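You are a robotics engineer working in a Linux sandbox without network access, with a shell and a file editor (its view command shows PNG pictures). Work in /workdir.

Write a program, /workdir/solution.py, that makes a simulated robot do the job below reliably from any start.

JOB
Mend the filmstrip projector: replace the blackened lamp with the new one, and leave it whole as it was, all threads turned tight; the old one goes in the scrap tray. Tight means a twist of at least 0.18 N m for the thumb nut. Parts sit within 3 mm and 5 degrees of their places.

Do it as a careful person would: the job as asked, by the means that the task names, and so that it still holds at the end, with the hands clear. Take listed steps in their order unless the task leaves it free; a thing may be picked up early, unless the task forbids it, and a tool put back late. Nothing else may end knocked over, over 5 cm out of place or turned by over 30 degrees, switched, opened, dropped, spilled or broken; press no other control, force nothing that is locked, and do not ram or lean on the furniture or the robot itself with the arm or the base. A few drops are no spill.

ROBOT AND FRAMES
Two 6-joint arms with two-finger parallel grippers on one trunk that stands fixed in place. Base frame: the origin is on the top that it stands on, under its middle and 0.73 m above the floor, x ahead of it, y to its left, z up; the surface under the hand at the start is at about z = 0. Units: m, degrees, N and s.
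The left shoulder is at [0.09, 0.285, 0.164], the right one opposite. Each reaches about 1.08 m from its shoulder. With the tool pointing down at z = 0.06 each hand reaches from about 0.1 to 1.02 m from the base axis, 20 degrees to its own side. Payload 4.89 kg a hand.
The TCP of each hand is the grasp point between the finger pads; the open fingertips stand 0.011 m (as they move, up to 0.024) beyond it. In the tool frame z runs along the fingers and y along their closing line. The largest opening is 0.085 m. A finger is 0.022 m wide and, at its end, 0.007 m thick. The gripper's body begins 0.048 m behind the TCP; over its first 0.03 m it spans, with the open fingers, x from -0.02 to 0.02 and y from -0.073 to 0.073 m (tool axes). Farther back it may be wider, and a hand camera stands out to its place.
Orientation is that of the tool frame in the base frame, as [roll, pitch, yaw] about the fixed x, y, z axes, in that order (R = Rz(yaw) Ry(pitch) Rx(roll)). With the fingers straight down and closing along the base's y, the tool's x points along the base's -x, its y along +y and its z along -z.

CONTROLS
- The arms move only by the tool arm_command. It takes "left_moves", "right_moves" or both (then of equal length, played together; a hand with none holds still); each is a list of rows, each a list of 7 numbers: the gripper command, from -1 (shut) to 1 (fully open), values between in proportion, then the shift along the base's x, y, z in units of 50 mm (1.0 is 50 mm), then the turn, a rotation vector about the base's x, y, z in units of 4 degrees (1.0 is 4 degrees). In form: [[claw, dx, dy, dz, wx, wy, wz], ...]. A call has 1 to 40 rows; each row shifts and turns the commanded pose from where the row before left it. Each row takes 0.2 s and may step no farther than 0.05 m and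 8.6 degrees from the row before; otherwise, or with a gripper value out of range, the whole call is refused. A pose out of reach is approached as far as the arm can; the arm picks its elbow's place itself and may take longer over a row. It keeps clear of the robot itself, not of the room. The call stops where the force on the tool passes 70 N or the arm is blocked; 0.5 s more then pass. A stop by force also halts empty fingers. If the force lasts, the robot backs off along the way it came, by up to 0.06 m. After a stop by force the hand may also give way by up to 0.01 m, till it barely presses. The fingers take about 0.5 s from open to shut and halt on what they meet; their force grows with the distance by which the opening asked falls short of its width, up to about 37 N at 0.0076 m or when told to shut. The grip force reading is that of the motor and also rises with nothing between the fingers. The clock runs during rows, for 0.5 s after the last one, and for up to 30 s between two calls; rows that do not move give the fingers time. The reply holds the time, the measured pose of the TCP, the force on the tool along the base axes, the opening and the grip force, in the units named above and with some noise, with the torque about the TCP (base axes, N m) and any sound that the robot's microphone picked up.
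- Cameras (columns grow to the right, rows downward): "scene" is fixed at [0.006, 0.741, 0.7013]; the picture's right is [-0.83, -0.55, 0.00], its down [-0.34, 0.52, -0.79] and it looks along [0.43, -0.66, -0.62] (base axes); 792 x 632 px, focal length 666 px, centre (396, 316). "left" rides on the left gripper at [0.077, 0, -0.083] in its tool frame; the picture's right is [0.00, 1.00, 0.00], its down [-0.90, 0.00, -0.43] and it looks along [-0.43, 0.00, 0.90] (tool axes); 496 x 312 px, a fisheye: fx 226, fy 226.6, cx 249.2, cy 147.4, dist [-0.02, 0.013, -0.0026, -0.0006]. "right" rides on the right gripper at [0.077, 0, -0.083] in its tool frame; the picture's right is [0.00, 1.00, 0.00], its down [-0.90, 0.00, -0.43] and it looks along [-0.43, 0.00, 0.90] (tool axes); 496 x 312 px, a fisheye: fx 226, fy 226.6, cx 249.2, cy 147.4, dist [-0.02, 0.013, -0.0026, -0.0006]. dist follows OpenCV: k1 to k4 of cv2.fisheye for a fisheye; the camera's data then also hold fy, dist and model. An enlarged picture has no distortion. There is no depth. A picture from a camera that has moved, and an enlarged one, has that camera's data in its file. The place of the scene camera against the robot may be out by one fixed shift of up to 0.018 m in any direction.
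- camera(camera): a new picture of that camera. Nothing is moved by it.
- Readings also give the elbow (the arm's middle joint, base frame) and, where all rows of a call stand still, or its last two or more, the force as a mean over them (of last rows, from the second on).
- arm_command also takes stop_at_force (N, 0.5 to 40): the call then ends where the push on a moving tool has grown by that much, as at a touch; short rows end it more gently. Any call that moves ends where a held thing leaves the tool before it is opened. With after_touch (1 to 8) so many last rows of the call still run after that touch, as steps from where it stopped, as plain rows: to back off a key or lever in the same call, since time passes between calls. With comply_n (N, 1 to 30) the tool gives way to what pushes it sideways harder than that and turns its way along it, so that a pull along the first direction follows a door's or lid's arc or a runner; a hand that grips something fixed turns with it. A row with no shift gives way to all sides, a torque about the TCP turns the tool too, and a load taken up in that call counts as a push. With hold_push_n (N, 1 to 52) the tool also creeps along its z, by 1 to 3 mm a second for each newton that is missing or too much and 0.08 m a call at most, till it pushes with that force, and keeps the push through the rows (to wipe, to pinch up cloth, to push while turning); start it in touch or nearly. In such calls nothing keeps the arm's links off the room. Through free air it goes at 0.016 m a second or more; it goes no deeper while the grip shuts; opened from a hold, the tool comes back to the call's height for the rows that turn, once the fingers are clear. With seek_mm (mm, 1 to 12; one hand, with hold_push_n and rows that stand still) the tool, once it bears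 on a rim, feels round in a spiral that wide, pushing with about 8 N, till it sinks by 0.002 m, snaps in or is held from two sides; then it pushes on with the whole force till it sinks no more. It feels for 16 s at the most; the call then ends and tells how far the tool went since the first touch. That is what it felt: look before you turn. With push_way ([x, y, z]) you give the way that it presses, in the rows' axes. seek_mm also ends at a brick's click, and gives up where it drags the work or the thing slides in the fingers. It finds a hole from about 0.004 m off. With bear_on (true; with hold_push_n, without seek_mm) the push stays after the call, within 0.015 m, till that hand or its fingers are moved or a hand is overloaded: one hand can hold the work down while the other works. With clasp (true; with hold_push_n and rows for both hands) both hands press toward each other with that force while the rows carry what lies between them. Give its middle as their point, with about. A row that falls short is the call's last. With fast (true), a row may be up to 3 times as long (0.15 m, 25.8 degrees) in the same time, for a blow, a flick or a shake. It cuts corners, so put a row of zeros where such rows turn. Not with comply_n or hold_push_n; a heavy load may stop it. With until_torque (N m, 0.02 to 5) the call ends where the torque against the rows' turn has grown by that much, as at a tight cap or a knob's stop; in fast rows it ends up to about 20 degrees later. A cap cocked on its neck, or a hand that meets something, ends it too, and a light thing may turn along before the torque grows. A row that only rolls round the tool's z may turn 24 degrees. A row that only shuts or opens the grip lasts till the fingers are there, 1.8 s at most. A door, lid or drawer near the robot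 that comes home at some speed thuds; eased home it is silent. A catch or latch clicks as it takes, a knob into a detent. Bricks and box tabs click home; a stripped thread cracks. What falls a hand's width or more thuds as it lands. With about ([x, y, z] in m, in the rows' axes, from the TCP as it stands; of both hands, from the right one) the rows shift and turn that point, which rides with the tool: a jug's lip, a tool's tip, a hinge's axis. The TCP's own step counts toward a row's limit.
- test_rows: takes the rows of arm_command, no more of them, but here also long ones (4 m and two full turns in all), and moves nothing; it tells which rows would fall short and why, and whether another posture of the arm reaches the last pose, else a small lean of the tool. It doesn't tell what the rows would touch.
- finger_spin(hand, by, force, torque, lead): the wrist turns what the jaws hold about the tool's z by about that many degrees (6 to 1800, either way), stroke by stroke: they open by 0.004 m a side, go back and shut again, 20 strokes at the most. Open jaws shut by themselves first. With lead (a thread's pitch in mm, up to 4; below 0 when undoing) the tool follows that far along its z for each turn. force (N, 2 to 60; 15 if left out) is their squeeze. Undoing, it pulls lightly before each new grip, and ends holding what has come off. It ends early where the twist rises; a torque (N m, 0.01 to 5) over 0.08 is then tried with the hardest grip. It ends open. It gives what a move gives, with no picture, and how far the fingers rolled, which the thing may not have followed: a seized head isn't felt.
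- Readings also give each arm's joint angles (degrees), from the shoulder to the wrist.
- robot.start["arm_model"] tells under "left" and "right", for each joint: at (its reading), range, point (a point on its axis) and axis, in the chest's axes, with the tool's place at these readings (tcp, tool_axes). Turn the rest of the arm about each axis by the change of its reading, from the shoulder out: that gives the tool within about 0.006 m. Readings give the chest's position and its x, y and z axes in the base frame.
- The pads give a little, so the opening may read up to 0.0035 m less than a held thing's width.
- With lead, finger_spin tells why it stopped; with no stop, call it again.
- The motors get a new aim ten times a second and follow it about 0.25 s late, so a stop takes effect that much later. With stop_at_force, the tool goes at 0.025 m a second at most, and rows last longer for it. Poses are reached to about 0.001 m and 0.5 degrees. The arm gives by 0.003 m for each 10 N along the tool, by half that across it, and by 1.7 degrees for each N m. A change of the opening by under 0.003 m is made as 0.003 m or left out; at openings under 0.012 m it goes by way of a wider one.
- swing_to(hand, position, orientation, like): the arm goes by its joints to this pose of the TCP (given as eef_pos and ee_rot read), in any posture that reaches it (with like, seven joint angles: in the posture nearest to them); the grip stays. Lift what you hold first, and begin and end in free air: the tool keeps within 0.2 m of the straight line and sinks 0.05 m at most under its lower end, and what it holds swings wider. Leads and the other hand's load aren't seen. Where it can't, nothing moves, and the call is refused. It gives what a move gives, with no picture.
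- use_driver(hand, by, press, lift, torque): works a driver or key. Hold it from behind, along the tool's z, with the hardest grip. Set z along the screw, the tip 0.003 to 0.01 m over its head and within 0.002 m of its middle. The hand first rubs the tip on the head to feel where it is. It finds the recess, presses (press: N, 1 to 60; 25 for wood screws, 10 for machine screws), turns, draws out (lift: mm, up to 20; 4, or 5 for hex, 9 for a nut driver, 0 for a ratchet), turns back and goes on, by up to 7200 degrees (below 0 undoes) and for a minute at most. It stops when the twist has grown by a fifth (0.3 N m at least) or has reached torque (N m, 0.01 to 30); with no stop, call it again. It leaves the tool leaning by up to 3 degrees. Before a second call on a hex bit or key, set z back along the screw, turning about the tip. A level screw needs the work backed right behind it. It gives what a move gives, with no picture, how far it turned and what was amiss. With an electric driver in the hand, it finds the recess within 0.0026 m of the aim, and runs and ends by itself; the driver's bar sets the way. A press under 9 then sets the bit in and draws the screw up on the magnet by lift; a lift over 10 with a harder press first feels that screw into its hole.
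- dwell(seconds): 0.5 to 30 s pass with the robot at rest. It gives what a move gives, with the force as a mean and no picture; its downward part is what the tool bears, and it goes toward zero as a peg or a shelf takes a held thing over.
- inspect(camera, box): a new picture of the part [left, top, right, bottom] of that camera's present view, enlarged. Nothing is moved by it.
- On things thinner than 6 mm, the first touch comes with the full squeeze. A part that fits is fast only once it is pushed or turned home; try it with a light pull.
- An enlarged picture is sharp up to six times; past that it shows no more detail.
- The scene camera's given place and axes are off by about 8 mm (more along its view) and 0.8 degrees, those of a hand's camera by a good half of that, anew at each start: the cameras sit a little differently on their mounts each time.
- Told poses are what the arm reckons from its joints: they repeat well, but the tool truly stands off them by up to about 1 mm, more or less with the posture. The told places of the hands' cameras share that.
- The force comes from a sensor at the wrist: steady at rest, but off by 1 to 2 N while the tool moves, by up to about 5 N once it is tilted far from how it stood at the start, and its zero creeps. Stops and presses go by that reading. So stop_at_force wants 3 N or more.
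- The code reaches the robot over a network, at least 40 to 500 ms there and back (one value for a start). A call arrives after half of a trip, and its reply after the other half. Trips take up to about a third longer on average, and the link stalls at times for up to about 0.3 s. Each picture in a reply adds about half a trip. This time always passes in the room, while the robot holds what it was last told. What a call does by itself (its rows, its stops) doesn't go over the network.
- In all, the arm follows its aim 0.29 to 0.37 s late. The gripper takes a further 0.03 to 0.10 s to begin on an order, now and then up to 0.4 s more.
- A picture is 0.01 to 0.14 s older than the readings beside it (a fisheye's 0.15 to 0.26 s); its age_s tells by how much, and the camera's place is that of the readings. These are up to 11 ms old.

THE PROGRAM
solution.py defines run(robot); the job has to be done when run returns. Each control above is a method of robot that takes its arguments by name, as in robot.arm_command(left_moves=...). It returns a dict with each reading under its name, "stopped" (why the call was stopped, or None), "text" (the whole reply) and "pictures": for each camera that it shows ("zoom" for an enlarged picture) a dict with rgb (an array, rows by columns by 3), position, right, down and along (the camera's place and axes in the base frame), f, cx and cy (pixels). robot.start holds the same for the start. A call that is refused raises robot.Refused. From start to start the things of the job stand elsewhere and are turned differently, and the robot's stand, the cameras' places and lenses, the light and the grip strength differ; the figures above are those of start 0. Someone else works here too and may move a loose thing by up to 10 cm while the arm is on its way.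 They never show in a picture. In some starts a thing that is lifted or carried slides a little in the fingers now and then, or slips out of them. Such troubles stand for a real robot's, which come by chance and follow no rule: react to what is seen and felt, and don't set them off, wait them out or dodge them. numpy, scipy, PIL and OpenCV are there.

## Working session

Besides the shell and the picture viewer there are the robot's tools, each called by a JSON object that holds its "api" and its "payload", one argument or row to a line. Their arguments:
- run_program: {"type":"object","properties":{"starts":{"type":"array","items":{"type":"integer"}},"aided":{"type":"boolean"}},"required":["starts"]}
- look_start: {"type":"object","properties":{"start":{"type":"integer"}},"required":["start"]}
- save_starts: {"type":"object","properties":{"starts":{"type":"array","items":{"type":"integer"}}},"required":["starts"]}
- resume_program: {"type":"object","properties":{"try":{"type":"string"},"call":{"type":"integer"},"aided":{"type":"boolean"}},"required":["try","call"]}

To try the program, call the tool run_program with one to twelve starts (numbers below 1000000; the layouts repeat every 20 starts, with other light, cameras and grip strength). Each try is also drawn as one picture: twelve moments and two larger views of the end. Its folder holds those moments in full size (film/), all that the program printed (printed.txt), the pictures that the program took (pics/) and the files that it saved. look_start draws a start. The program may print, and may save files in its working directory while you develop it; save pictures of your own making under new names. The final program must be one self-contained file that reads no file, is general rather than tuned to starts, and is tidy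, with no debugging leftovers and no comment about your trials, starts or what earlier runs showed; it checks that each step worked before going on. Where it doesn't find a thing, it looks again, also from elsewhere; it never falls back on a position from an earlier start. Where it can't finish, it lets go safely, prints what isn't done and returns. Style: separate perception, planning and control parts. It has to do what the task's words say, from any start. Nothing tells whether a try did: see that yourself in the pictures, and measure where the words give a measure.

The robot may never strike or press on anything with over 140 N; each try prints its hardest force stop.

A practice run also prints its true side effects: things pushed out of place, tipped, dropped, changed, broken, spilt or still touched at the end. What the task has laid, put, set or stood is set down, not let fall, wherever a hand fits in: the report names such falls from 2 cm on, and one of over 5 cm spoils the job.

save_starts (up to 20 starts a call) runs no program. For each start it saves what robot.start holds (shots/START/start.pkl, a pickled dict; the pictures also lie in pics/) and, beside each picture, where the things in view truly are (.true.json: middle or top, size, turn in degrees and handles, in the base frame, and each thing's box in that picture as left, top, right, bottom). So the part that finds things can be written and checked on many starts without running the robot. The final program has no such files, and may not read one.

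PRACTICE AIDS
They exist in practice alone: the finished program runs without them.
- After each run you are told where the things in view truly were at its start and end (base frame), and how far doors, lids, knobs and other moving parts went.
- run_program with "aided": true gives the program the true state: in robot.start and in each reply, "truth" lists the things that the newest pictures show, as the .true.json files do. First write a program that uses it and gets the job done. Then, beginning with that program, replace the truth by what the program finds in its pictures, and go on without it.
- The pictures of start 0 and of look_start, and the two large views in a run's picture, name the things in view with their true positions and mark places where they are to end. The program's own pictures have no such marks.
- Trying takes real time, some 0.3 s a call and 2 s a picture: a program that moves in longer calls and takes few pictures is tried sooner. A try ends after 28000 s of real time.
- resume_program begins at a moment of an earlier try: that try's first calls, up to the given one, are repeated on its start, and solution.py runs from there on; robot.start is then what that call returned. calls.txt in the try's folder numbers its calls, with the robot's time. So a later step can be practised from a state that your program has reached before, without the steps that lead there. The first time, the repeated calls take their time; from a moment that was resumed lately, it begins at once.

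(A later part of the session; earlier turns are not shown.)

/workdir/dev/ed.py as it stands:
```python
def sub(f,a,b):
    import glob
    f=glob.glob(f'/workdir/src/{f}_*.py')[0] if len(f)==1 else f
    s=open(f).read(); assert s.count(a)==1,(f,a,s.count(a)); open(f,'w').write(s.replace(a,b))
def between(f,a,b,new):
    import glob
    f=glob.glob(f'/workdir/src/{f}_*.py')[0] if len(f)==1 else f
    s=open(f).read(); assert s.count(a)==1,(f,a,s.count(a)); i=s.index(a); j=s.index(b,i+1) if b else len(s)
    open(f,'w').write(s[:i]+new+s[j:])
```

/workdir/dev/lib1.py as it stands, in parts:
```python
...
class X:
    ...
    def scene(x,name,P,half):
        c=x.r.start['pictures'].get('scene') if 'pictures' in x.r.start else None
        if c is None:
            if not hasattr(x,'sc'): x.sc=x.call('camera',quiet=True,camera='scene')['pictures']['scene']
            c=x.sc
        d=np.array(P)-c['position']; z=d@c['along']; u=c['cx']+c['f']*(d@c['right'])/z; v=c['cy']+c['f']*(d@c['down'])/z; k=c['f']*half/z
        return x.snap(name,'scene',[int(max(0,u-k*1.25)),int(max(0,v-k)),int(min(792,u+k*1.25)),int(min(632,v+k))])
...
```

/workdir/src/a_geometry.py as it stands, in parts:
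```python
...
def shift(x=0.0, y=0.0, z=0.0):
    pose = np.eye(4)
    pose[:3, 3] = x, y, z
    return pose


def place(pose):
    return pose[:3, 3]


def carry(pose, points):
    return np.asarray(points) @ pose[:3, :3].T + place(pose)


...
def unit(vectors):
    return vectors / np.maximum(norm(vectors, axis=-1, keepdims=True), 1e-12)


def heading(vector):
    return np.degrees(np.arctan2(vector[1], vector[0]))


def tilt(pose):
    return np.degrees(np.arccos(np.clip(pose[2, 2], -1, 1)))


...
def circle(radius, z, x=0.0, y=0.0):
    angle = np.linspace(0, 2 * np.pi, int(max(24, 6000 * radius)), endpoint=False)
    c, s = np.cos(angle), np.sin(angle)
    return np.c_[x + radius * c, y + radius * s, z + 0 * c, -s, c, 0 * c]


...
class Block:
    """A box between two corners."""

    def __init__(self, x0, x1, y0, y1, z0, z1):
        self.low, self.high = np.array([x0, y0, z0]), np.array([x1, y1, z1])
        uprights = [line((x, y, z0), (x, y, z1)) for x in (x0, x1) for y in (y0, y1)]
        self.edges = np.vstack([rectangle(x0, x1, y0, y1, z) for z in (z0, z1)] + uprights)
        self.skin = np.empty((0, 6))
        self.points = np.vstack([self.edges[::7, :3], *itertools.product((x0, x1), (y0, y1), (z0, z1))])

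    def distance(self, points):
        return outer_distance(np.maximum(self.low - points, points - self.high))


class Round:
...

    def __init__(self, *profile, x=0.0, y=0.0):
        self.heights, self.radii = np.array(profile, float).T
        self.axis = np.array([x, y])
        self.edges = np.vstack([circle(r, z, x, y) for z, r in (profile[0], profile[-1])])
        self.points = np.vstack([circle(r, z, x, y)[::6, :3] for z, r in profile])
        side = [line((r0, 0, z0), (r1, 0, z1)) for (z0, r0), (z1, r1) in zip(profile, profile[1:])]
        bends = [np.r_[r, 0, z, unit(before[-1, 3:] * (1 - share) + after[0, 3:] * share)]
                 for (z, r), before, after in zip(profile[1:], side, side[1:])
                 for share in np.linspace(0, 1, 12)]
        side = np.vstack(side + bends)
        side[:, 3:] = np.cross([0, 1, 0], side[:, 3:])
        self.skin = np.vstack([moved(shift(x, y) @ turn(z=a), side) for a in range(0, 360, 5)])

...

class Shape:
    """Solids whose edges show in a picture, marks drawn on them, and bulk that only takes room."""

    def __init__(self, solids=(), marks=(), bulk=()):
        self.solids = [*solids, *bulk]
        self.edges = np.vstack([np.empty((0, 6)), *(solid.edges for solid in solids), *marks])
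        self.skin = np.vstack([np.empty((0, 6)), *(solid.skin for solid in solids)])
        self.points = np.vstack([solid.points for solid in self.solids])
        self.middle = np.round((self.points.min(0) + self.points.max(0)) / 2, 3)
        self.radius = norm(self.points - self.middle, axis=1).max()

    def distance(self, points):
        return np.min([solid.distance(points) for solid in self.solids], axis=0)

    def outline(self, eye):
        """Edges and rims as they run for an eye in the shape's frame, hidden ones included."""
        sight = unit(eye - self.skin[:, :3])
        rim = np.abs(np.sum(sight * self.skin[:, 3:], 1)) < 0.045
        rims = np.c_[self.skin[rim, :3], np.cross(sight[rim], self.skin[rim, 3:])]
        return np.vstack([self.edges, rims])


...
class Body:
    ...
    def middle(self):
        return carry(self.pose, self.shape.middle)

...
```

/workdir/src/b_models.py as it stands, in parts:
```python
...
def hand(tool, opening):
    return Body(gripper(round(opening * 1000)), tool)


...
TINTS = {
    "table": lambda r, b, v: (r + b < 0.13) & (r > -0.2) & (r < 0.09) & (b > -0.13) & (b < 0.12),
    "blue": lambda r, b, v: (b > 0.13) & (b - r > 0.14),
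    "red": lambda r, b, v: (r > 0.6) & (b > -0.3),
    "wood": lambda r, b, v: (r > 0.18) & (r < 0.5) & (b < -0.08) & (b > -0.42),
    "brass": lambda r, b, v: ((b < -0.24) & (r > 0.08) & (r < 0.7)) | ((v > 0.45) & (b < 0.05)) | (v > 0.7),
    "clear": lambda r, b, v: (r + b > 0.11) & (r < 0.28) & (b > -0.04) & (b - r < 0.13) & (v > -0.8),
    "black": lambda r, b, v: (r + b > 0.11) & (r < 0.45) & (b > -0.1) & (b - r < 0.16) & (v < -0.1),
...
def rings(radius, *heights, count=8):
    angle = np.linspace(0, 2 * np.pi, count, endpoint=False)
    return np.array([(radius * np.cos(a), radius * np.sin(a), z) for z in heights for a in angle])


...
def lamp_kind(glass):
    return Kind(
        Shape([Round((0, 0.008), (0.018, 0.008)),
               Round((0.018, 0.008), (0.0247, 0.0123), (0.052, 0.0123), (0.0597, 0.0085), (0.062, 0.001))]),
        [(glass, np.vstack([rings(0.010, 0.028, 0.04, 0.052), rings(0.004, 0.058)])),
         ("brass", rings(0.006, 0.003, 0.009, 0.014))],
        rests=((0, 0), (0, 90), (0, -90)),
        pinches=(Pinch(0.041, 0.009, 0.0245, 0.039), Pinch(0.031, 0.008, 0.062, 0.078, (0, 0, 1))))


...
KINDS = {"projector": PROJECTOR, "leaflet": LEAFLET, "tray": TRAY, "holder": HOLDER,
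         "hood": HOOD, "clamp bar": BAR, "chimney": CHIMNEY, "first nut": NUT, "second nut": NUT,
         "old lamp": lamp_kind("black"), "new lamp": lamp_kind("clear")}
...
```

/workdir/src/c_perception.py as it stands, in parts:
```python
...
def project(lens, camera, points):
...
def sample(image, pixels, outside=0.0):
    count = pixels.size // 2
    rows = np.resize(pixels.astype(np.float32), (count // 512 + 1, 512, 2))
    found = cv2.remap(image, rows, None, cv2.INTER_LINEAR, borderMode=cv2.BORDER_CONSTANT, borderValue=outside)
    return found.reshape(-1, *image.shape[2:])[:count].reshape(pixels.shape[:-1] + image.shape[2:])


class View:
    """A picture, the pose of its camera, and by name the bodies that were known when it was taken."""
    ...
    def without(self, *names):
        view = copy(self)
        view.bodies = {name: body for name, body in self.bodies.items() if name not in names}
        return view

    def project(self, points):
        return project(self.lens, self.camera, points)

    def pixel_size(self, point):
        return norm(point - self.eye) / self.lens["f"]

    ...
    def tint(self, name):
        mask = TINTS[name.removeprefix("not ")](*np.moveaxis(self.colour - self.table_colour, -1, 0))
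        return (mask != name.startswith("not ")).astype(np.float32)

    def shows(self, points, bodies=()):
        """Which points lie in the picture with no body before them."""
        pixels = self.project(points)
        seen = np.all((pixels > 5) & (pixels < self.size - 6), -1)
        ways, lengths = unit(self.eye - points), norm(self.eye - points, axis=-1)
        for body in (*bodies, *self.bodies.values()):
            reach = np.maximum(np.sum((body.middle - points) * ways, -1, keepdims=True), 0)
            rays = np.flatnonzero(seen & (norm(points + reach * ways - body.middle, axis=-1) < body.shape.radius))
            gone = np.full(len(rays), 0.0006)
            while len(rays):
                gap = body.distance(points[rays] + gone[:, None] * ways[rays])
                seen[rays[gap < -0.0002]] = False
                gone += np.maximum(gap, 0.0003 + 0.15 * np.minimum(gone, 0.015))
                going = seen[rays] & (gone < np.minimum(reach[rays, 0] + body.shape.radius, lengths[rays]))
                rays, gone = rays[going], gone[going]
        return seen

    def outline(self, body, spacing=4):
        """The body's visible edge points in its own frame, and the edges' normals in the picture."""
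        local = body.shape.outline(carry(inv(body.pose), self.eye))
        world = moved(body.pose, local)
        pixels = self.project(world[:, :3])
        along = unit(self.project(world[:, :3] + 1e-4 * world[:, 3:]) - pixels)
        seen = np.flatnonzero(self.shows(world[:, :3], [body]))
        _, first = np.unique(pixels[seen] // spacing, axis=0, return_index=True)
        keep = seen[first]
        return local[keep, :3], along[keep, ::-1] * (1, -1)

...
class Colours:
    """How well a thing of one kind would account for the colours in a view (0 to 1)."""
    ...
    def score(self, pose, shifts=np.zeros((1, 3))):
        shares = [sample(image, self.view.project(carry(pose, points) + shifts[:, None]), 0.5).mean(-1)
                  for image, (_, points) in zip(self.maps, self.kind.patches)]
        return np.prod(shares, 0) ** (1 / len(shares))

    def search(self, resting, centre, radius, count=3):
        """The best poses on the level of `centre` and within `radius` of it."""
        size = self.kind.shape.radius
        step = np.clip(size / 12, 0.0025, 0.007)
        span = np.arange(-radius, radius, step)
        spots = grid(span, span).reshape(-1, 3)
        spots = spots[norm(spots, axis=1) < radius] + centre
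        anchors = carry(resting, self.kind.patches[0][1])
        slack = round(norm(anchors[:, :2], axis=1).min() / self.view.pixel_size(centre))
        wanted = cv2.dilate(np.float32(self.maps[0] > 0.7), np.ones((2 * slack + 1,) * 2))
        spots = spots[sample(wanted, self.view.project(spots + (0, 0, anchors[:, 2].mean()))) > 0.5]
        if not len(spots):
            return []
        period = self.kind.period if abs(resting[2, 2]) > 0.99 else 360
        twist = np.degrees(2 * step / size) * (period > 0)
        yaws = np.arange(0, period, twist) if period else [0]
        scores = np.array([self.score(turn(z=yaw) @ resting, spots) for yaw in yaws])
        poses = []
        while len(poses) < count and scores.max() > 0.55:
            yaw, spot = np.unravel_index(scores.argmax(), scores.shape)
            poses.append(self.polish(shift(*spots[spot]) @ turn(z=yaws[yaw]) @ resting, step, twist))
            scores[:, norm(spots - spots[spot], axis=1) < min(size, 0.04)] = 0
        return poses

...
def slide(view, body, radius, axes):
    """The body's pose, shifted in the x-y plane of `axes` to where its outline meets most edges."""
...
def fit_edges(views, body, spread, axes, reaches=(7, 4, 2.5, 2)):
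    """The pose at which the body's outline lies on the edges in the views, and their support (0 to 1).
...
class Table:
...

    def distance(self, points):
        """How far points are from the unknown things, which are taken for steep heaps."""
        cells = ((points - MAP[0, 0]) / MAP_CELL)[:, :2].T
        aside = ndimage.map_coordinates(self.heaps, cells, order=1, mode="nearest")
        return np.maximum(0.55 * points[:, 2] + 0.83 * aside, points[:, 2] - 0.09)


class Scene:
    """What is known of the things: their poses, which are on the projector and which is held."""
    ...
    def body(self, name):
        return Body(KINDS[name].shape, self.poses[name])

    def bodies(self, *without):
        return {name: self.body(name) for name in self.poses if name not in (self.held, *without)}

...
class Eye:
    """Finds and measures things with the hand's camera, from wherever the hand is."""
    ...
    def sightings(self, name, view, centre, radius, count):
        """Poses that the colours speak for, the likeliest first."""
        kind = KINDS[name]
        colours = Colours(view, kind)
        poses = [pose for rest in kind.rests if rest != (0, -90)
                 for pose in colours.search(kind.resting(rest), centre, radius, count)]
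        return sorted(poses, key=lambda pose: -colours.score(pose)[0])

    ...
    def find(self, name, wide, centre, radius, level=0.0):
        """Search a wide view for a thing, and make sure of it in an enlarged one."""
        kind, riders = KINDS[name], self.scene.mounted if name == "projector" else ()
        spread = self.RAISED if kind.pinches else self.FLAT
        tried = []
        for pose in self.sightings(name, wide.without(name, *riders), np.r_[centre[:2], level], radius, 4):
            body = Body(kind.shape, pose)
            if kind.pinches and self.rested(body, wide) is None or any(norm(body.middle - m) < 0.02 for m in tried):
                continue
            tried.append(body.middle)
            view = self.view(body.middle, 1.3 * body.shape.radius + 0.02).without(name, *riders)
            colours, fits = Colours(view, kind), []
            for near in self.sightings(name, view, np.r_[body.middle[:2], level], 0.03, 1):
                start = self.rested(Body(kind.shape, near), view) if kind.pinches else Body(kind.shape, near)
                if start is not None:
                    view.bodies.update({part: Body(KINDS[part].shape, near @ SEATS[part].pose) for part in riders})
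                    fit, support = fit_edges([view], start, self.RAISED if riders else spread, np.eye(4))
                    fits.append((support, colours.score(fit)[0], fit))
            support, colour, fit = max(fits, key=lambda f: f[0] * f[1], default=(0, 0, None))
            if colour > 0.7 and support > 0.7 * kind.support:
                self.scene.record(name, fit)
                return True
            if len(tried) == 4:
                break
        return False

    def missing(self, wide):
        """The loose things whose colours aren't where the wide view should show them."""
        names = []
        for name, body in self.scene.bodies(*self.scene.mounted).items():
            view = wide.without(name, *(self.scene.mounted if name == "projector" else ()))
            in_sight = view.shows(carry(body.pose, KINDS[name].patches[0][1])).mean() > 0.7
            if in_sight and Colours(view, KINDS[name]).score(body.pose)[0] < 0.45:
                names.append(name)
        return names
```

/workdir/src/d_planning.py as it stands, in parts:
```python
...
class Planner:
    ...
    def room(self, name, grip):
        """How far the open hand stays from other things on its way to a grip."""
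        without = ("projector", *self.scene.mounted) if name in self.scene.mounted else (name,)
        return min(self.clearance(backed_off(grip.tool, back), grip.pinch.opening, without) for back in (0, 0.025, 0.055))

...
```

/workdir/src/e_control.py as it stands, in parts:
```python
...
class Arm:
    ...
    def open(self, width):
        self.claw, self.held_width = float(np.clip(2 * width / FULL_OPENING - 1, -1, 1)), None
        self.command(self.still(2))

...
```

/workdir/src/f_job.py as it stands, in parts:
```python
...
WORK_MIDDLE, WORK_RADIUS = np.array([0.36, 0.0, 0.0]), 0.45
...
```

```bash
cd /workdir && cut -c1-200 runs/015_start2/log.txt | grep -v '^[0-9]* arm.*w 0.0[0-9]* $' | sed -n 1,70p; ls runs/015_start2/o*
```

```text
== 0 make room after call 0 cpu 0
== 1 find the projector after call 3 cpu 0
   find projector True [(7, 0.58)] ('(329.3 117.6 1.4) yaw -0.2 tilt 0.1', 'ERR [-0.9 -2.5  1.3] true yaw -90.0 tilt 0') 2.4s
   find leaflet True [(9, 0.77)] ('(480.4 157.0 0.9) yaw -7.8 tilt 26.8', 'ERR [-28.6  -1.1  -0.4] true yaw -98.0 tilt 0') 1.2s
== 2 calibrate the camera after call 9 cpu 4
   mount [3.3 0.8 2.1] [ 0.   -0.07  0.04] (330.3 119.9 30.0) yaw -0.2 tilt 0.0 rms 0.26 [0.88, 0.85, 0.81, 0.82]
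== 3 find the other things after call 21 cpu 5
   find tray True [(25, 0.65)] ('(440.0 -174.1 0.1) yaw 118.8 tilt 0.0', 'ERR [ 0.  -1.1 -0.9] true yaw -61.0 tilt 0') 0.2s
   find holder True [(27, 0.67)] ('(293.5 -184.3 -0.1) yaw 66.3 tilt 0.0', 'ERR [-0.5  0.7 -0.1] true yaw -113.0 tilt 0') 0.2s
   find new lamp True [(29, 0.67)] ('(264.5 -127.1 21.7) yaw -29.9 tilt 90.0', 'ERR [-0.6  0.4 -1.3] true yaw 153.0 tilt 90') 0.3s
   measure 32 holder True sup 0.63 (293.9 -185.0 -0.1) yaw 66.3 tilt 0.0 moved [ 0.4 -0.7 -0. ] ERR [-0.1 -0.  -0.1] true yaw -113.0 tilt 0 0.1s
   measure 33 new lamp True sup 0.64 (265.0 -127.3 22.4) yaw -30.3 tilt 88.1 moved [ 0.5 -0.2  0.7] ERR [-0.2  0.   0.4] true yaw 153.0 tilt 90 0.1s
   measure 36 holder True sup 0.86 (294.2 -185.0 -0.3) yaw 66.4 tilt 0.0 moved [ 0.3  0.  -0.1] ERR [ 0.2  0.  -0.3] true yaw -113.0 tilt 0 0.1s
   measure 37 new lamp True sup 0.60 (265.2 -127.2 22.4) yaw -30.4 tilt 88.7 moved [0.2 0.1 0.1] ERR [-0.   0.1  0.2] true yaw 153.0 tilt 90 0.1s
== 4 stand the new lamp up after call 46 cpu 7
!! FAIL Lost the new lamp could not be seen in place ['stand_lamp', 'take', 'reach_for', 'travel']
   find new lamp True [(57, 0.67)] ('(264.6 -127.1 21.8) yaw -29.8 tilt 90.0', 'ERR [-0.5  0.4 -1.2] true yaw 153.0 tilt 90') 0.2s
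   measure 60 holder True sup 0.62 (293.6 -185.0 -0.3) yaw 66.3 tilt 0.0 moved [-0.6 -0.   0. ] ERR [-0.4 -0.  -0.3] true yaw -113.0 tilt 0 0.1s
   measure 61 new lamp True sup 0.63 (265.3 -127.1 20.5) yaw -29.8 tilt 88.3 moved [ 0.6  0.  -1.3] ERR [ 0.1  0.5 -1.5] true yaw 153.0 tilt 90 0.1s
   measure 64 holder True sup 0.88 (294.1 -185.2 -0.3) yaw 66.4 tilt 0.0 moved [ 0.5 -0.2 -0. ] ERR [ 0.1 -0.2 -0.3] true yaw -113.0 tilt 0 0.1s
   measure 65 new lamp True sup 0.55 (265.0 -127.2 22.0) yaw -29.6 tilt 89.3 moved [-0.2 -0.1  1.5] ERR [-0.   0.5 -0.6] true yaw 153.0 tilt 90 0.1s
   measure 71 new lamp True sup 0.58 (265.6 -126.8 22.0) yaw -30.9 tilt 89.3 moved [ 0.5  0.4 -0. ] ERR [ 0.2  0.3 -0.6] true yaw 153.0 tilt 90 0.3s
73 arm 94.0 l [0.2921, -0.1423, 0.0334] [-179.2, 0.2, -120.8] F [0.3, -0.4, 0.5] w 0.0783 {'stop_at_force': 6}
   load 76 new lamp True sup 0.70 moved [ 1.  -0.2 -1.4] [0.  0.5 0.1] ERR [-0.  -0.9  1.4] true yaw -119.0 tilt 90 0.1s
   load 82 new lamp True sup 0.71 moved [ 0.1 -0.  -0.2] [ 0.   0.3 -0. ] ERR [-0.8 -0.6  1.7] true yaw -97.0 tilt 91 0.1s
84 arm 106.2 l [0.2329, -0.0802, 0.0242] [-180.0, 0.8, -165.7] F [-0.4, -0.1, 2.0] w 0.0619 {'stop_at_force': 4} stopped in row 5 (left hand): the force on the tool changed by as much as was asked; th
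   measure 87 new lamp True sup 0.48 (220.2 -51.4 12.3) yaw -76.2 tilt 90.0 moved [-4.4 -0.9 -0. ] ERR [ 0.6 -0.5 -0.7] true yaw -165.0 tilt 90 0.3s
   measure 93 new lamp True sup 0.57 (219.6 -50.5 12.3) yaw -75.4 tilt 90.0 moved [-0.7  0.9  0. ] ERR [ 0.4  0.5 -0.7] true yaw -165.0 tilt 90 0.3s
95 arm 122.3 l [0.2325, -0.1011, 0.0268] [-179.3, -50.3, 104.3] F [-1.6, 0.2, -1.0] w 0.0388 {'stop_at_force': 6}
   load 98 new lamp True sup 0.59 moved [-1.1  0.  -0.4] [-0.  -3.9  0.1] ERR [ 0.5 -0.  -0.2] true yaw -165.0 tilt 90 0.1s
   load 102 new lamp True sup 0.60 moved [ 0.4  0.1 -0.7] [ 0.  -0.2 -0.1] ERR [ 0.6 -0.2  1.2] true yaw 132.0 tilt 3 0.1s
104 arm 133.2 l [0.2115, -0.0837, 0.0531] [-179.9, 35.8, 104.8] F [1.7, 0.1, 2.3] w 0.0247 {'stop_at_force': 4} stopped in row 5 (left hand): the force on the tool changed by as much as was asked; the
   measure 107 new lamp True sup 0.45 (215.0 -96.2 -0.0) yaw -75.2 tilt 0.1 moved [ 0.2 -0.1 -0. ] ERR [ 1.  -2.3 -0. ] true yaw 131.0 tilt 0 0.1s
== 5 take the first nut off after call 107 cpu 10
!! FAIL Lost the new lamp could not be seen in place ['remove', 'unscrew', 'reach_for', 'travel']
   find new lamp False []  0.0s
   find new lamp False []  0.2s
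   find new lamp False [(121, 0.25)]  0.1s
   find new lamp False [(122, 0.26)]  0.3s
   find new lamp False []  0.1s
   find new lamp False [(126, 0.1), (127, 0.28)]  0.4s
!! FAIL Failure the new lamp was not found ['recover', 'search']
   find new lamp False []  0.0s
   find new lamp False []  0.2s
   find new lamp False []  0.0s
   find new lamp False [(137, 0.05), (138, 0.09)]  0.4s
   find new lamp False []  0.1s
   find new lamp False [(142, 0.09)]  0.3s
!! FAIL Failure the new lamp was not found ['recover', 'search']
   find new lamp False []  0.0s
   find new lamp False []  0.2s
   find new lamp False []  0.0s
   find new lamp False [(152, 0.11), (153, 0.11), (154, 0.09)]  0.6s
   find new lamp False []  0.1s
   find new lamp False [(158, 0.12)]  0.3s
!! FAIL Failure the new lamp was not found ['recover', 'search']
   find new lamp False []  0.0s
   find new lamp False []  0.2s
   find new lamp False []  0.0s
   find new lamp False [(168, 0.09), (169, 0.11), (170, 0.08)]  0.5s
   find new lamp False []  0.1s
   find new lamp False [(174, 0.12)]  0.3s
!! FAIL Failure the new lamp was not found ['recover', 'search']
runs/015_start2/o007_findprojector.jpg
runs/015_start2/o009_findleaflet.jpg
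runs/015_start2/o025_findtray.jpg
runs/015_start2/o027_findholder.jpg
runs/015_start2/o029_findnewlamp.jpg
runs/015_start2/o032_holder.jpg
runs/015_start2/o033_newlamp.jpg
runs/015_start2/o036_holder.jpg
runs/015_start2/o037_newlamp.jpg
runs/015_start2/o057_findnewlamp.jpg
runs/015_start2/o060_holder.jpg
runs/015_start2/o061_newlamp.jpg
runs/015_start2/o064_holder.jpg
runs/015_start2/o065_newlamp.jpg
runs/015_start2/o071_newlamp.jpg
runs/015_start2/o076_load.jpg
runs/015_start2/o082_load.jpg
runs/015_start2/o087_newlamp.jpg
runs/015_start2/o093_newlamp.jpg
runs/015_start2/o098_load.jpg
runs/015_start2/o102_load.jpg
runs/015_start2/o107_newlamp.jpg
runs/015_start2/o121_findnewlamp.jpg
runs/015_start2/o122_findnewlamp.jpg
runs/015_start2/o127_findnewlamp.jpg
runs/015_start2/o138_findnewlamp.jpg
runs/015_start2/o142_findnewlamp.jpg
runs/015_start2/o152_findnewlamp.jpg
runs/015_start2/o158_findnewlamp.jpg
runs/015_start2/o169_findnewlamp.jpg
runs/015_start2/o174_findnewlamp.jpg
```

```bash
cd /workdir && ls runs/015_start2/pics | head -8 && cat > dev/pl.py <<'EOF'
import sys,pickle,glob,time,os,numpy as np,cv2
np.set_printoptions(precision=4,suppress=True,linewidth=200)
exec(compile('\n\n'.join(open(f).read() for f in sorted(glob.glob('/workdir/src/*.py'))),'src','exec'))
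I4=np.eye(4)
_cache={}
def records(run):
    d=glob.glob(f'/workdir/runs/{run}*')[0]
    if d not in _cache:
        out={}; f=open(d+'/views.pkl','rb')
        while True:
            try: r=pickle.load(f); r['dir']=d; out[r['n']]=r
            except EOFError: break
        _cache[d]=out
    return _cache[d]
def scene_of(r):
    s=Scene(); s.poses=dict(r['poses']); s.mounted=set(r['mounted']); s.held=r['held']; s.in_hand=r['in_hand']; return s
def load(run,n):
    r=records(run)[n]; pic=dict(r['lens']); pic['rgb']=cv2.imread(glob.glob(f"{r['dir']}/pics/{n:03d}_*.png")[0])[:,:,::-1]
    s=scene_of(r); b={'hand':hand(r['tool'],r['opening']),**s.bodies()}
    if s.held: b[s.held]=s.load(r['tool'])
    v=View(pic,r['corr'],r['tc'],b); v.r=r; v.scene=s; v.n=n
    return v
def eye_of(v):
    e=Eye.__new__(Eye); e.scene=v.scene; e.view=lambda *a: v; return e
def draw(v,bodies,scale=2,im=None,col=(0,255,0)):
    if im is None: im=cv2.resize(v.lens['rgb'][:,:,::-1],None,fx=scale,fy=scale,interpolation=cv2.INTER_CUBIC)
    for b in bodies:
        P,n=v.outline(b); dots(v,carry(b.pose,P),im,scale,col)
    return im
def dots(v,P,im,scale,col=(0,255,0)):
    for u in v.project(P): cv2.circle(im,tuple(int(round(((a+0.5)*scale-0.5)*16)) for a in u),14,col,-1,cv2.LINE_AA,4)
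def crop(v,im,scale,P,half):
    u=(v.project(P)*scale).astype(int); h=int(half/v.pixel_size(P)*scale)
    return cv2.resize(cv2.getRectSubPix(im,(2*h,2*h),tuple(map(float,u))),(300,300))
def tile(ims,cols,out='/workdir/pics/a.png',W=None):
    if W: ims=[cv2.resize(i,(W,int(W*i.shape[0]/i.shape[1])),interpolation=cv2.INTER_AREA) for i in ims]
    H=max(i.shape[0] for i in ims); Wd=max(i.shape[1] for i in ims)
    ims=[cv2.copyMakeBorder(i,0,H-i.shape[0],0,Wd-i.shape[1],cv2.BORDER_CONSTANT) for i in ims]
    while len(ims)%cols: ims.append(np.zeros_like(ims[0]))
    cv2.imwrite(out,np.vstack([np.hstack(ims[i:i+cols]) for i in range(0,len(ims),cols)]))
def brief(T,sh=None):
    p=place(T) if sh is None else carry(T,sh.middle)
    return '(%.1f %.1f %.1f) yaw %.1f tilt %.1f'%(*(p*1000),heading(T[:3,0] if tilt(T)<45 else T[:3,2]),tilt(T))
EOF
cat > /tmp/t.py <<'EOF'
exec(open('/workdir/dev/pl.py').read())
R=records('015'); ims=[]
for n,r in R.items():
    if 'dist' in r['lens'] and 'new lamp' in r['poses'] and r['held'] is None and n<130 or n in(107,121):
        v=load('015',n); b=v.scene.body('new lamp'); w=v.without('new lamp'); c=Colours(w,KINDS['new lamp'])
        sh=[sample(im,v.project(carry(b.pose,p)),0.5).mean() for im,(_,p) in zip(c.maps,c.kind.patches)]
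        print(n,np.round(sh,2),'%.2f'%c.score(b.pose)[0],w.shows(carry(b.pose,KINDS['new lamp'].patches[0][1])).mean())
        im=draw(v,[],4); ims.append(crop(v,im,4,b.middle,0.05))
        m=cv2.resize(np.uint8(np.stack([c.maps[0]*0,*c.maps],-1)*255),None,fx=4,fy=4); ims.append(crop(v,m,4,b.middle,0.05))
tile(ims,6)
EOF
python /tmp/t.py
```

```text
000_left.json
000_left.png
000_right.json
000_right.png
000_scene.json
000_scene.png
007_left.json
007_left.png
40 [0. 0.] 0.00 1.0
43 [0. 0.] 0.00 1.0Traceback (most recent call last):
  File "/tmp/t.py", line 5, in <module>
    v=load('015',n); b=v.scene.body('new lamp'); w=v.without('new lamp'); c=Colours(w,KINDS['new lamp'])
  File "<string>", line 18, in load
IndexError: list index out of range
```

View /workdir/pics/a.png

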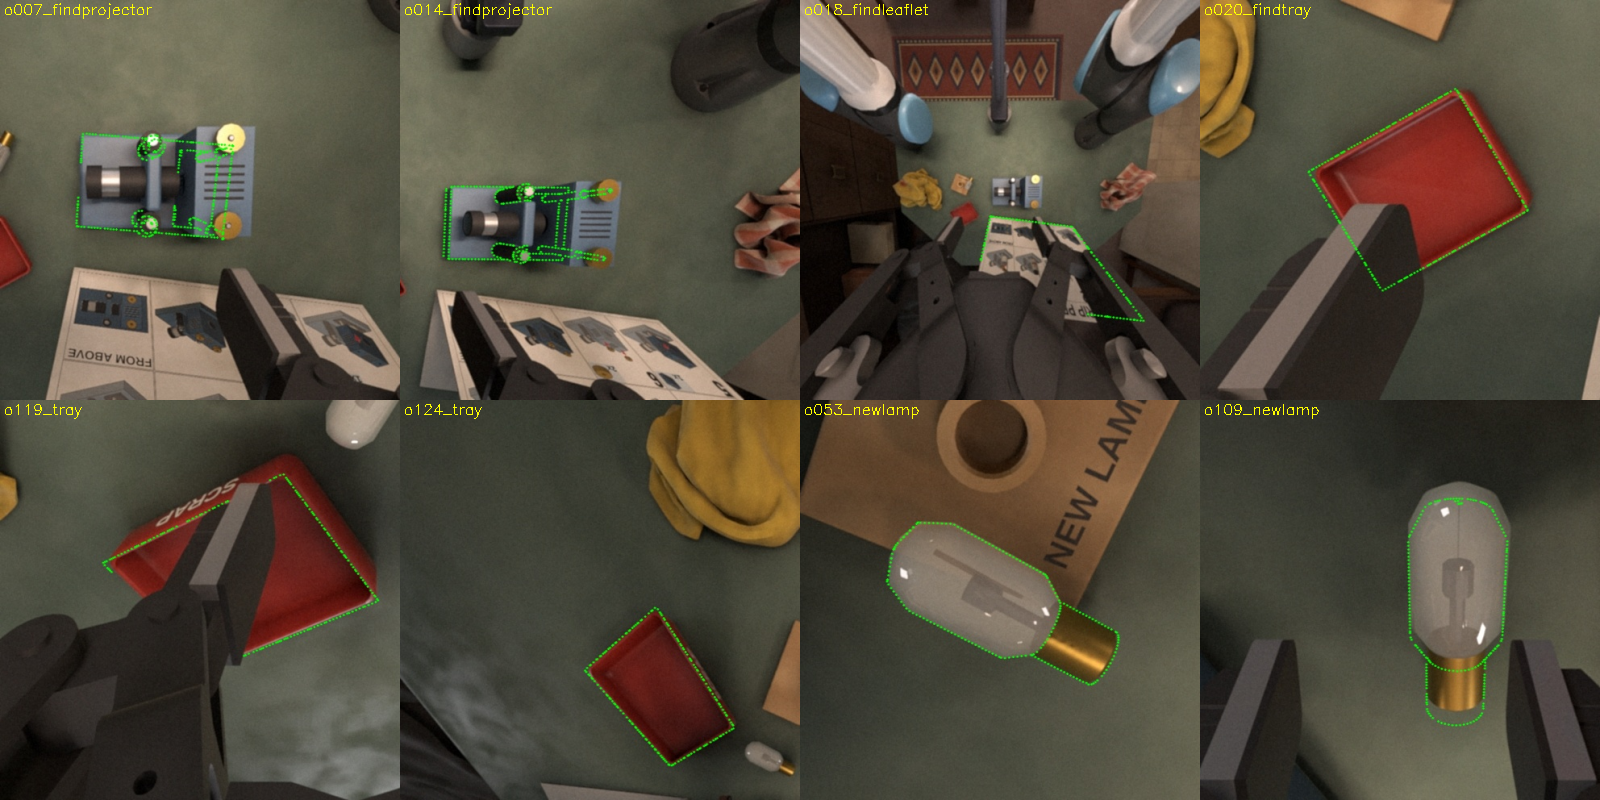

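```bash
cd /workdir && ls runs/015_start2/pics | grep png | tr '\n' ' '; python -c "
exec(open('/workdir/dev/pl.py').read())
print(list(records('015')))"; head -12 runs/015_start2/calls.txt | cut -c1-150; du -sh runs/015_start2; df -h /workdir | tail -1
```

```text
000_left.png 000_right.png 000_scene.png 007_left.png 008_zoom.png 010_left.png 011_zoom.png 014_zoom.png 018_zoom.png 022_zoom.png 026_zoom.png 030_left.png 031_zoom.png 032_left.png 033_zoom.png 034_left.png 035_zoom.png 039_zoom.png 040_zoom.png 043_zoom.png 044_zoom.png 049_left.png 052_left.png 056_left.png 060_left.png 067_left.png 068_left.png 069_zoom.png 072_zoom.png 074_zoom.png 077_zoom.png 078_zoom.png 083_left.png 086_zoom.png 092_zoom.png 097_left.png 099_zoom.png 105_zoom.png 110_left.png 112_zoom.png 118_zoom.png 121_left.png 122_zoom.png 128_zoom.png 133_left.png 139_left.png 140_left.png 143_left.png 144_zoom.png 145_zoom.png 149_left.png 150_zoom.png 151_zoom.png 157_left.png 158_left.png 161_left.png 162_zoom.png 163_zoom.png 167_left.png 168_zoom.png 173_left.png 174_left.png 178_left.png 179_zoom.png 180_zoom.png 181_zoom.png 184_left.png 185_zoom.png 191_left.png 192_left.png 195_left.png 196_zoom.png 197_zoom.png 198_zoom.png 202_left.png 203_zoom.png [6, 7, 8, 9, 12, 15, 18, 21, 24, 25, 26, 27, 28, 29, 32, 33, 36, 37, 40, 43, 46, 50, 55, 56, 57, 60, 61, 64, 65, 69, 71, 76, 80, 82, 87, 91, 93, 98, 101, 102, 107, 111, 116, 117, 120, 121, 122, 125, 126, 127, 132, 133, 136, 137, 138, 141, 142, 147, 148, 151, 152, 153, 154, 157, 158, 163, 164, 167, 168, 169, 170, 173, 174]
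1 1.7 s arm_command
2 4.7 s arm_command
3 6.0 s arm_command
4 6.1 s test_rows
5 10.1 s arm_command
6 10.2 s camera
7 12.3 s inspect
8 13.0 s camera
9 14.3 s inspect
10 14.5 s test_rows
11 17.3 s arm_command
12 17.4 s inspect
34M	runs/015_start2
/dev/vda        252G  1.9G   80G   3% /
```

```bash
cd /workdir && python - <<'EOF'
exec(open('dev/ed.py').read())
sub('dev/pl.py','''        _cache[d]=out''','''        fs=sorted((f for f in glob.glob(d+'/pics/*.png') if '/000_' not in f),key=lambda f:int(os.path.basename(f).split('_')[0]))
        for r,f in zip(out.values(),fs[len(fs)-len(out):]): r['file']=f
        _cache[d]=out''')
sub('dev/pl.py','''glob.glob(f"{r['dir']}/pics/{n:03d}_*.png")[0]''',"r['file']")
EOF
python /tmp/t.py
```

```text
40 [0.76 0.75] 0.76 1.0
43 [0.88 0.67] 0.77 1.0
46 [0.93 0.08] 0.27 1.0
50 [0.96 0.12] 0.34 1.0
55 [0.89 0.64] 0.76 1.0
56 [0.88 0.58] 0.72 1.0
69 [0.99 0.98] 0.99 1.0
91 [0.96 0.63] 0.78 1.0
107 [0.69 0.75] 0.72 1.0
111 [0.59 0.29] 0.41 1.0
116 [0.48 0.  ] 0.00 1.0
117 [0.49 0.01] 0.08 1.0
120 [0.38 0.53] 0.45 1.0
121 [0.54 0.45] 0.49 1.0
125 [0.54 0.11] 0.25 1.0
```

View /workdir/pics/a.png

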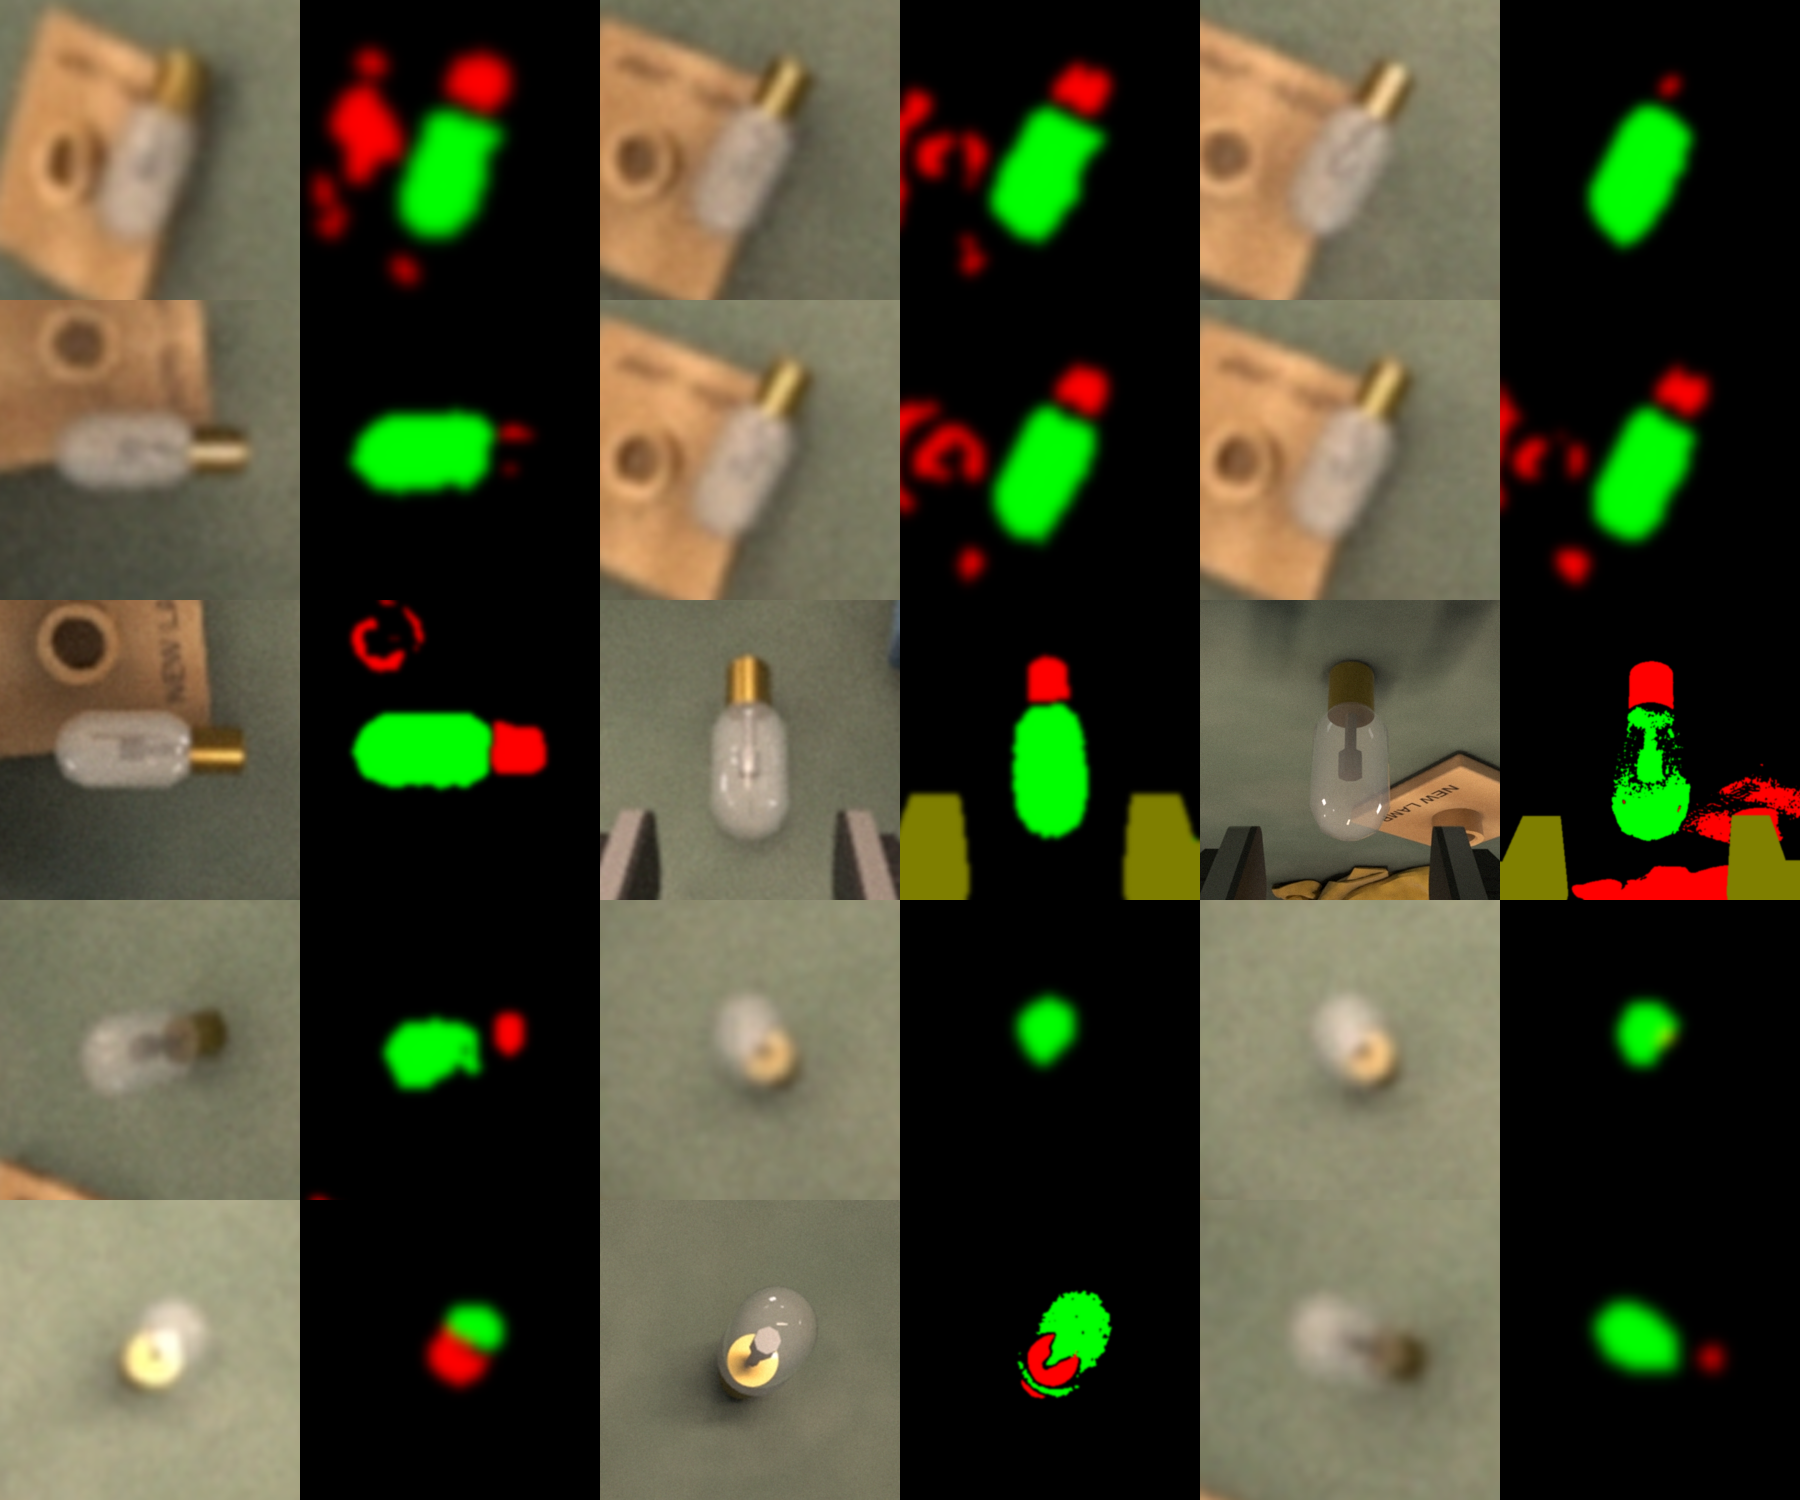

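```bash
cd /workdir && cat > /tmp/t.py <<'EOF'
exec(open('/workdir/dev/pl.py').read())
R=records('015'); ims=[]
k=KINDS['new lamp']
for n in (107,121,122,127,138,152,169):
    v=load('015',n); b=Body(k.shape,shift(0.214,-0.094)); w=v.without('new lamp')
    if not w.shows(b.middle[None]).all(): continue
    p=slide(w,b,0.008,I4); p,s=fit_edges([w],Body(k.shape,p),Eye.FLAT,I4)
    print(n,brief(p),'%.2f'%s,'%.2f'%Colours(w,k).score(p)[0],v.grain,v.pixel_size(b.middle))
    im=draw(w,[Body(k.shape,p)],2); ims.append(crop(v,im,2,b.middle,0.04))
tile(ims,6)
EOF
python /tmp/t.py
```

```text
107 (215.0 -96.2 -0.0) yaw -0.1 tilt 0.0 0.47 0.71 3.9781182 0.00020560026192098315
121 (214.9 -93.2 -0.0) yaw -5.3 tilt 0.0 0.34 0.59 3.6074948 0.00030627984332307534
122 (214.9 -93.1 -0.0) yaw -5.5 tilt 0.0 0.32 0.58 3.6035562 0.0003062802485099579
```

View /workdir/pics/a.png

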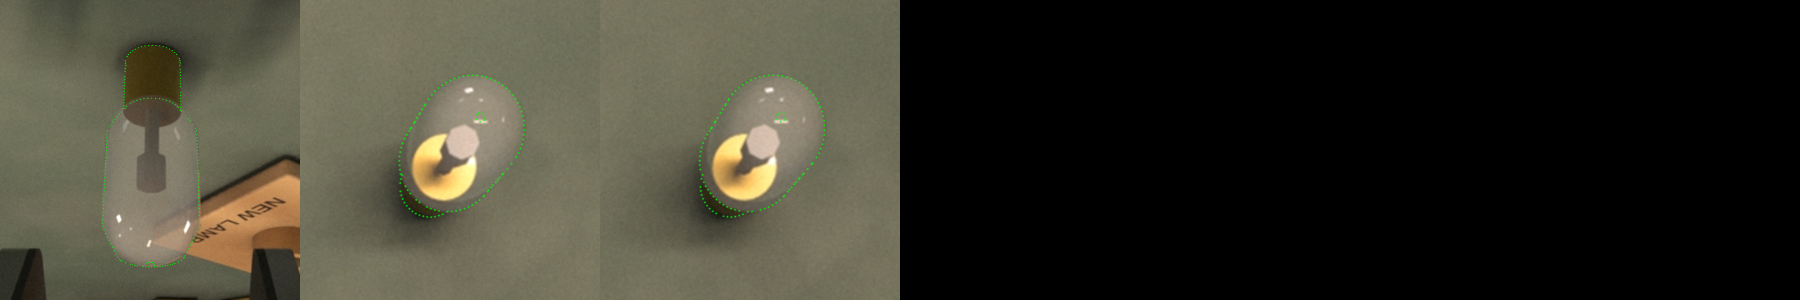

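```bash
cd /workdir && python - <<'EOF'
exec(open('dev/ed.py').read())
between('a','class Shape:','    def outline','''class Shape:
    """Solids whose edges show in a picture, marks drawn on them, and bulk that only takes room."""

    def __init__(self, solids=(), marks=(), bulk=()):
        self.solids = [*solids, *bulk]
        self.edges = np.vstack([np.empty((0, 6)), *(solid.edges for solid in solids), *marks])
        self.skin = np.vstack([np.empty((0, 6)), *(solid.skin for solid in solids)])
        self.points = np.vstack([solid.points for solid in self.solids])
        self.middle = np.round((self.points.min(0) + self.points.max(0)) / 2, 3)
        self.radius = norm(self.points - self.middle, axis=1).max()

    def distance(self, points, opaque=False):
        return np.min([solid.distance(points) for solid in self.solids if solid.opaque or not opaque], axis=0)

''')
sub('a','''    def distance(self, points):
        return self.shape.distance(carry(inv(self.pose), points))''','''    def distance(self, points, opaque=False):
        return self.shape.distance(carry(inv(self.pose), points), opaque)''')
sub('a','''    """A box between two corners."""

''','''    """A box between two corners."""

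    opaque = True

''')
sub('a','''    def __init__(self, *profile, x=0.0, y=0.0):
''','''    def __init__(self, *profile, x=0.0, y=0.0, opaque=True):
        self.opaque = opaque
''')
sub('c','body.distance(points[rays] + gone[:, None] * ways[rays])','body.distance(points[rays] + gone[:, None] * ways[rays], opaque=True)')
sub('b','''(0.0597, 0.0085), (0.062, 0.001))]),''','''(0.0597, 0.0085), (0.062, 0.001),
                     opaque=glass == "black")]),''')
sub('b','''    "brass": lambda r, b, v: ((b < -0.24) & (r > 0.08) & (r < 0.7)) | ((v > 0.45) & (b < 0.05)) | (v > 0.7),
''','''    "brass": lambda r, b, v: np.where(((b < -0.24) & (r > 0.08) & (r < 0.7)) | ((v > 0.45) & (b < 0.05)) | (v > 0.7),
                                      1.0, 0.5 * ((b < -0.05) & (r > 0.1) & (r < 0.7))),
''')
sub('c','''        mask = TINTS[name.removeprefix("not ")](*np.moveaxis(self.colour - self.table_colour, -1, 0))
        return (mask != name.startswith("not ")).astype(np.float32)
''','''        image = np.float32(TINTS[name.removeprefix("not ")](*np.moveaxis(self.colour - self.table_colour, -1, 0)))
        return 1 - image if name.startswith("not ") else image
''')
sub('b','''("brass", rings(0.006, 0.003, 0.009, 0.014))]''','''("brass", rings(0.005, 0.005, 0.011, 0.017))]''')
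sub('c','scores.max() > 0.55','scores.max() > 0.45')
sub('c','''                    fit, support = fit_edges([view], start, self.RAISED if riders else spread, np.eye(4))
''','''                    start.pose = slide(view, start, 0.006, np.eye(4))
                    fit, support = fit_edges([view], start, self.RAISED if riders else spread, np.eye(4))
''')
sub('c','if colour > 0.7 and support > 0.7 * kind.support:','if colour > 0.5 and colour * support > 0.6 * kind.support:')
between('c','    def missing',None,'''    def missing(self, wide):
        """The things whose colours aren't where a wide view should show them."""
        names, table = [], wide.tint("table")
        for name, body in self.scene.bodies(*self.scene.mounted).items():
            kind, view = KINDS[name], wide.without(name, *(self.scene.mounted if name == "projector" else ()))
            points = carry(body.pose, kind.patches[0][1])
            if view.shows(points).mean() > 0.7 and unit(view.eye - body.middle)[2] > 0.5:
                bare = sample(table, view.project(points)).mean() > 0.7
                if bare or not kind.pinches and Colours(view, kind).score(body.pose)[0] < 0.4:
                    names.append(name)
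        return names
''')
EOF
cat > /tmp/t.py <<'EOF'
exec(open('/workdir/dev/pl.py').read())
R=records('015'); ims=[]
k=KINDS['new lamp']
for n in (107,121,122):
    v=load('015',n); b=Body(k.shape,shift(0.214,-0.094)); w=v.without('new lamp')
    p=slide(w,b,0.008,I4); p,s=fit_edges([w],Body(k.shape,p),Eye.FLAT,I4)
    print(n,brief(p),'%.2f'%s,'%.2f'%Colours(w,k).score(p)[0],v.grain,v.pixel_size(b.middle))
for n,r in R.items():
    if 'dist' in r['lens'] and 'new lamp' in r['poses'] and r['held'] is None and n<130:
        v=load('015',n); b=v.scene.body('new lamp'); w=v.without('new lamp'); c=Colours(w,KINDS['new lamp'])
        sh=[sample(im,v.project(carry(b.pose,p)),0.5).mean() for im,(_,p) in zip(c.maps,c.kind.patches)]
        S=eye_of(v).sightings('new lamp',w,WORK_MIDDLE,WORK_RADIUS,4)
        print(n,np.round(sh,2),eye_of(v).missing(v),'table %.2f'%sample(v.tint('table'),v.project(carry(b.pose,k.patches[0][1]))).mean(),[('%.2f'%c.score(p)[0],round(1000*norm(carry(p,k.shape.middle)-b.middle))) for p in S[:5]])
EOF
python /tmp/t.py
```

```text
107 (214.7 -95.0 0.0) yaw 0.1 tilt 0.0 0.50 0.69 3.9781182 0.00020560026192098315
121 (214.9 -93.1 -0.0) yaw 3.4 tilt 0.0 0.44 0.70 3.6074948 0.00030627984332307534
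122 (214.8 -93.1 -0.0) yaw -3.0 tilt 0.0 0.44 0.67 3.6035562 0.0003062802485099579
40 [0.76 0.77] [] table 0.01 [('0.90', 14), ('0.71', 30), ('0.63', 308), ('0.61', 320), ('0.58', 185)]
43 [0.88 0.73] [] table 0.02 [('0.90', 12), ('0.68', 32), ('0.59', 222), ('0.57', 237)]
46 [0.93 0.41] [] table 0.07 [('0.70', 12), ('0.69', 299), ('0.69', 229), ('0.68', 276)]
50 [0.96 0.47] [] table 0.02 [('0.72', 11), ('0.69', 283), ('0.68', 261), ('0.64', 230), ('0.47', 20)]
55 [0.89 0.72] [] table 0.00 [('0.88', 12), ('0.81', 171), ('0.73', 152), ('0.73', 28), ('0.60', 240)]
56 [0.88 0.7 ] [] table 0.04 [('0.86', 12), ('0.83', 171), ('0.76', 28), ('0.75', 152), ('0.61', 134)]
69 [0.99 0.92] [] table 0.00 [('1.00', 11), ('0.70', 26), ('0.65', 374), ('0.58', 20), ('0.52', 523)]
91 [0.96 0.57] [] table 0.10 [('0.95', 7), ('0.71', 327), ('0.69', 298), ('0.68', 349)]
111 [0.59 0.44] [] table 0.56 [('0.70', 22), ('0.67', 6), ('0.57', 352), ('0.56', 443), ('0.56', 434)]
116 [0.48 0.36] [] table 0.35 [('0.72', 165), ('0.68', 150), ('0.60', 244), ('0.56', 186), ('0.53', 139)]
117 [0.49 0.38] [] table 0.40 [('0.90', 165), ('0.66', 139), ('0.61', 153), ('0.59', 243), ('0.54', 168)]
120 [0.38 0.65] [] table 0.57 [('0.78', 180), ('0.76', 196), ('0.67', 221), ('0.60', 4), ('0.58', 214)]
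125 [0.54 0.26] [] table 0.56 [('0.64', 222), ('0.62', 233), ('0.60', 212), ('0.56', 184), ('0.55', 154)]
```

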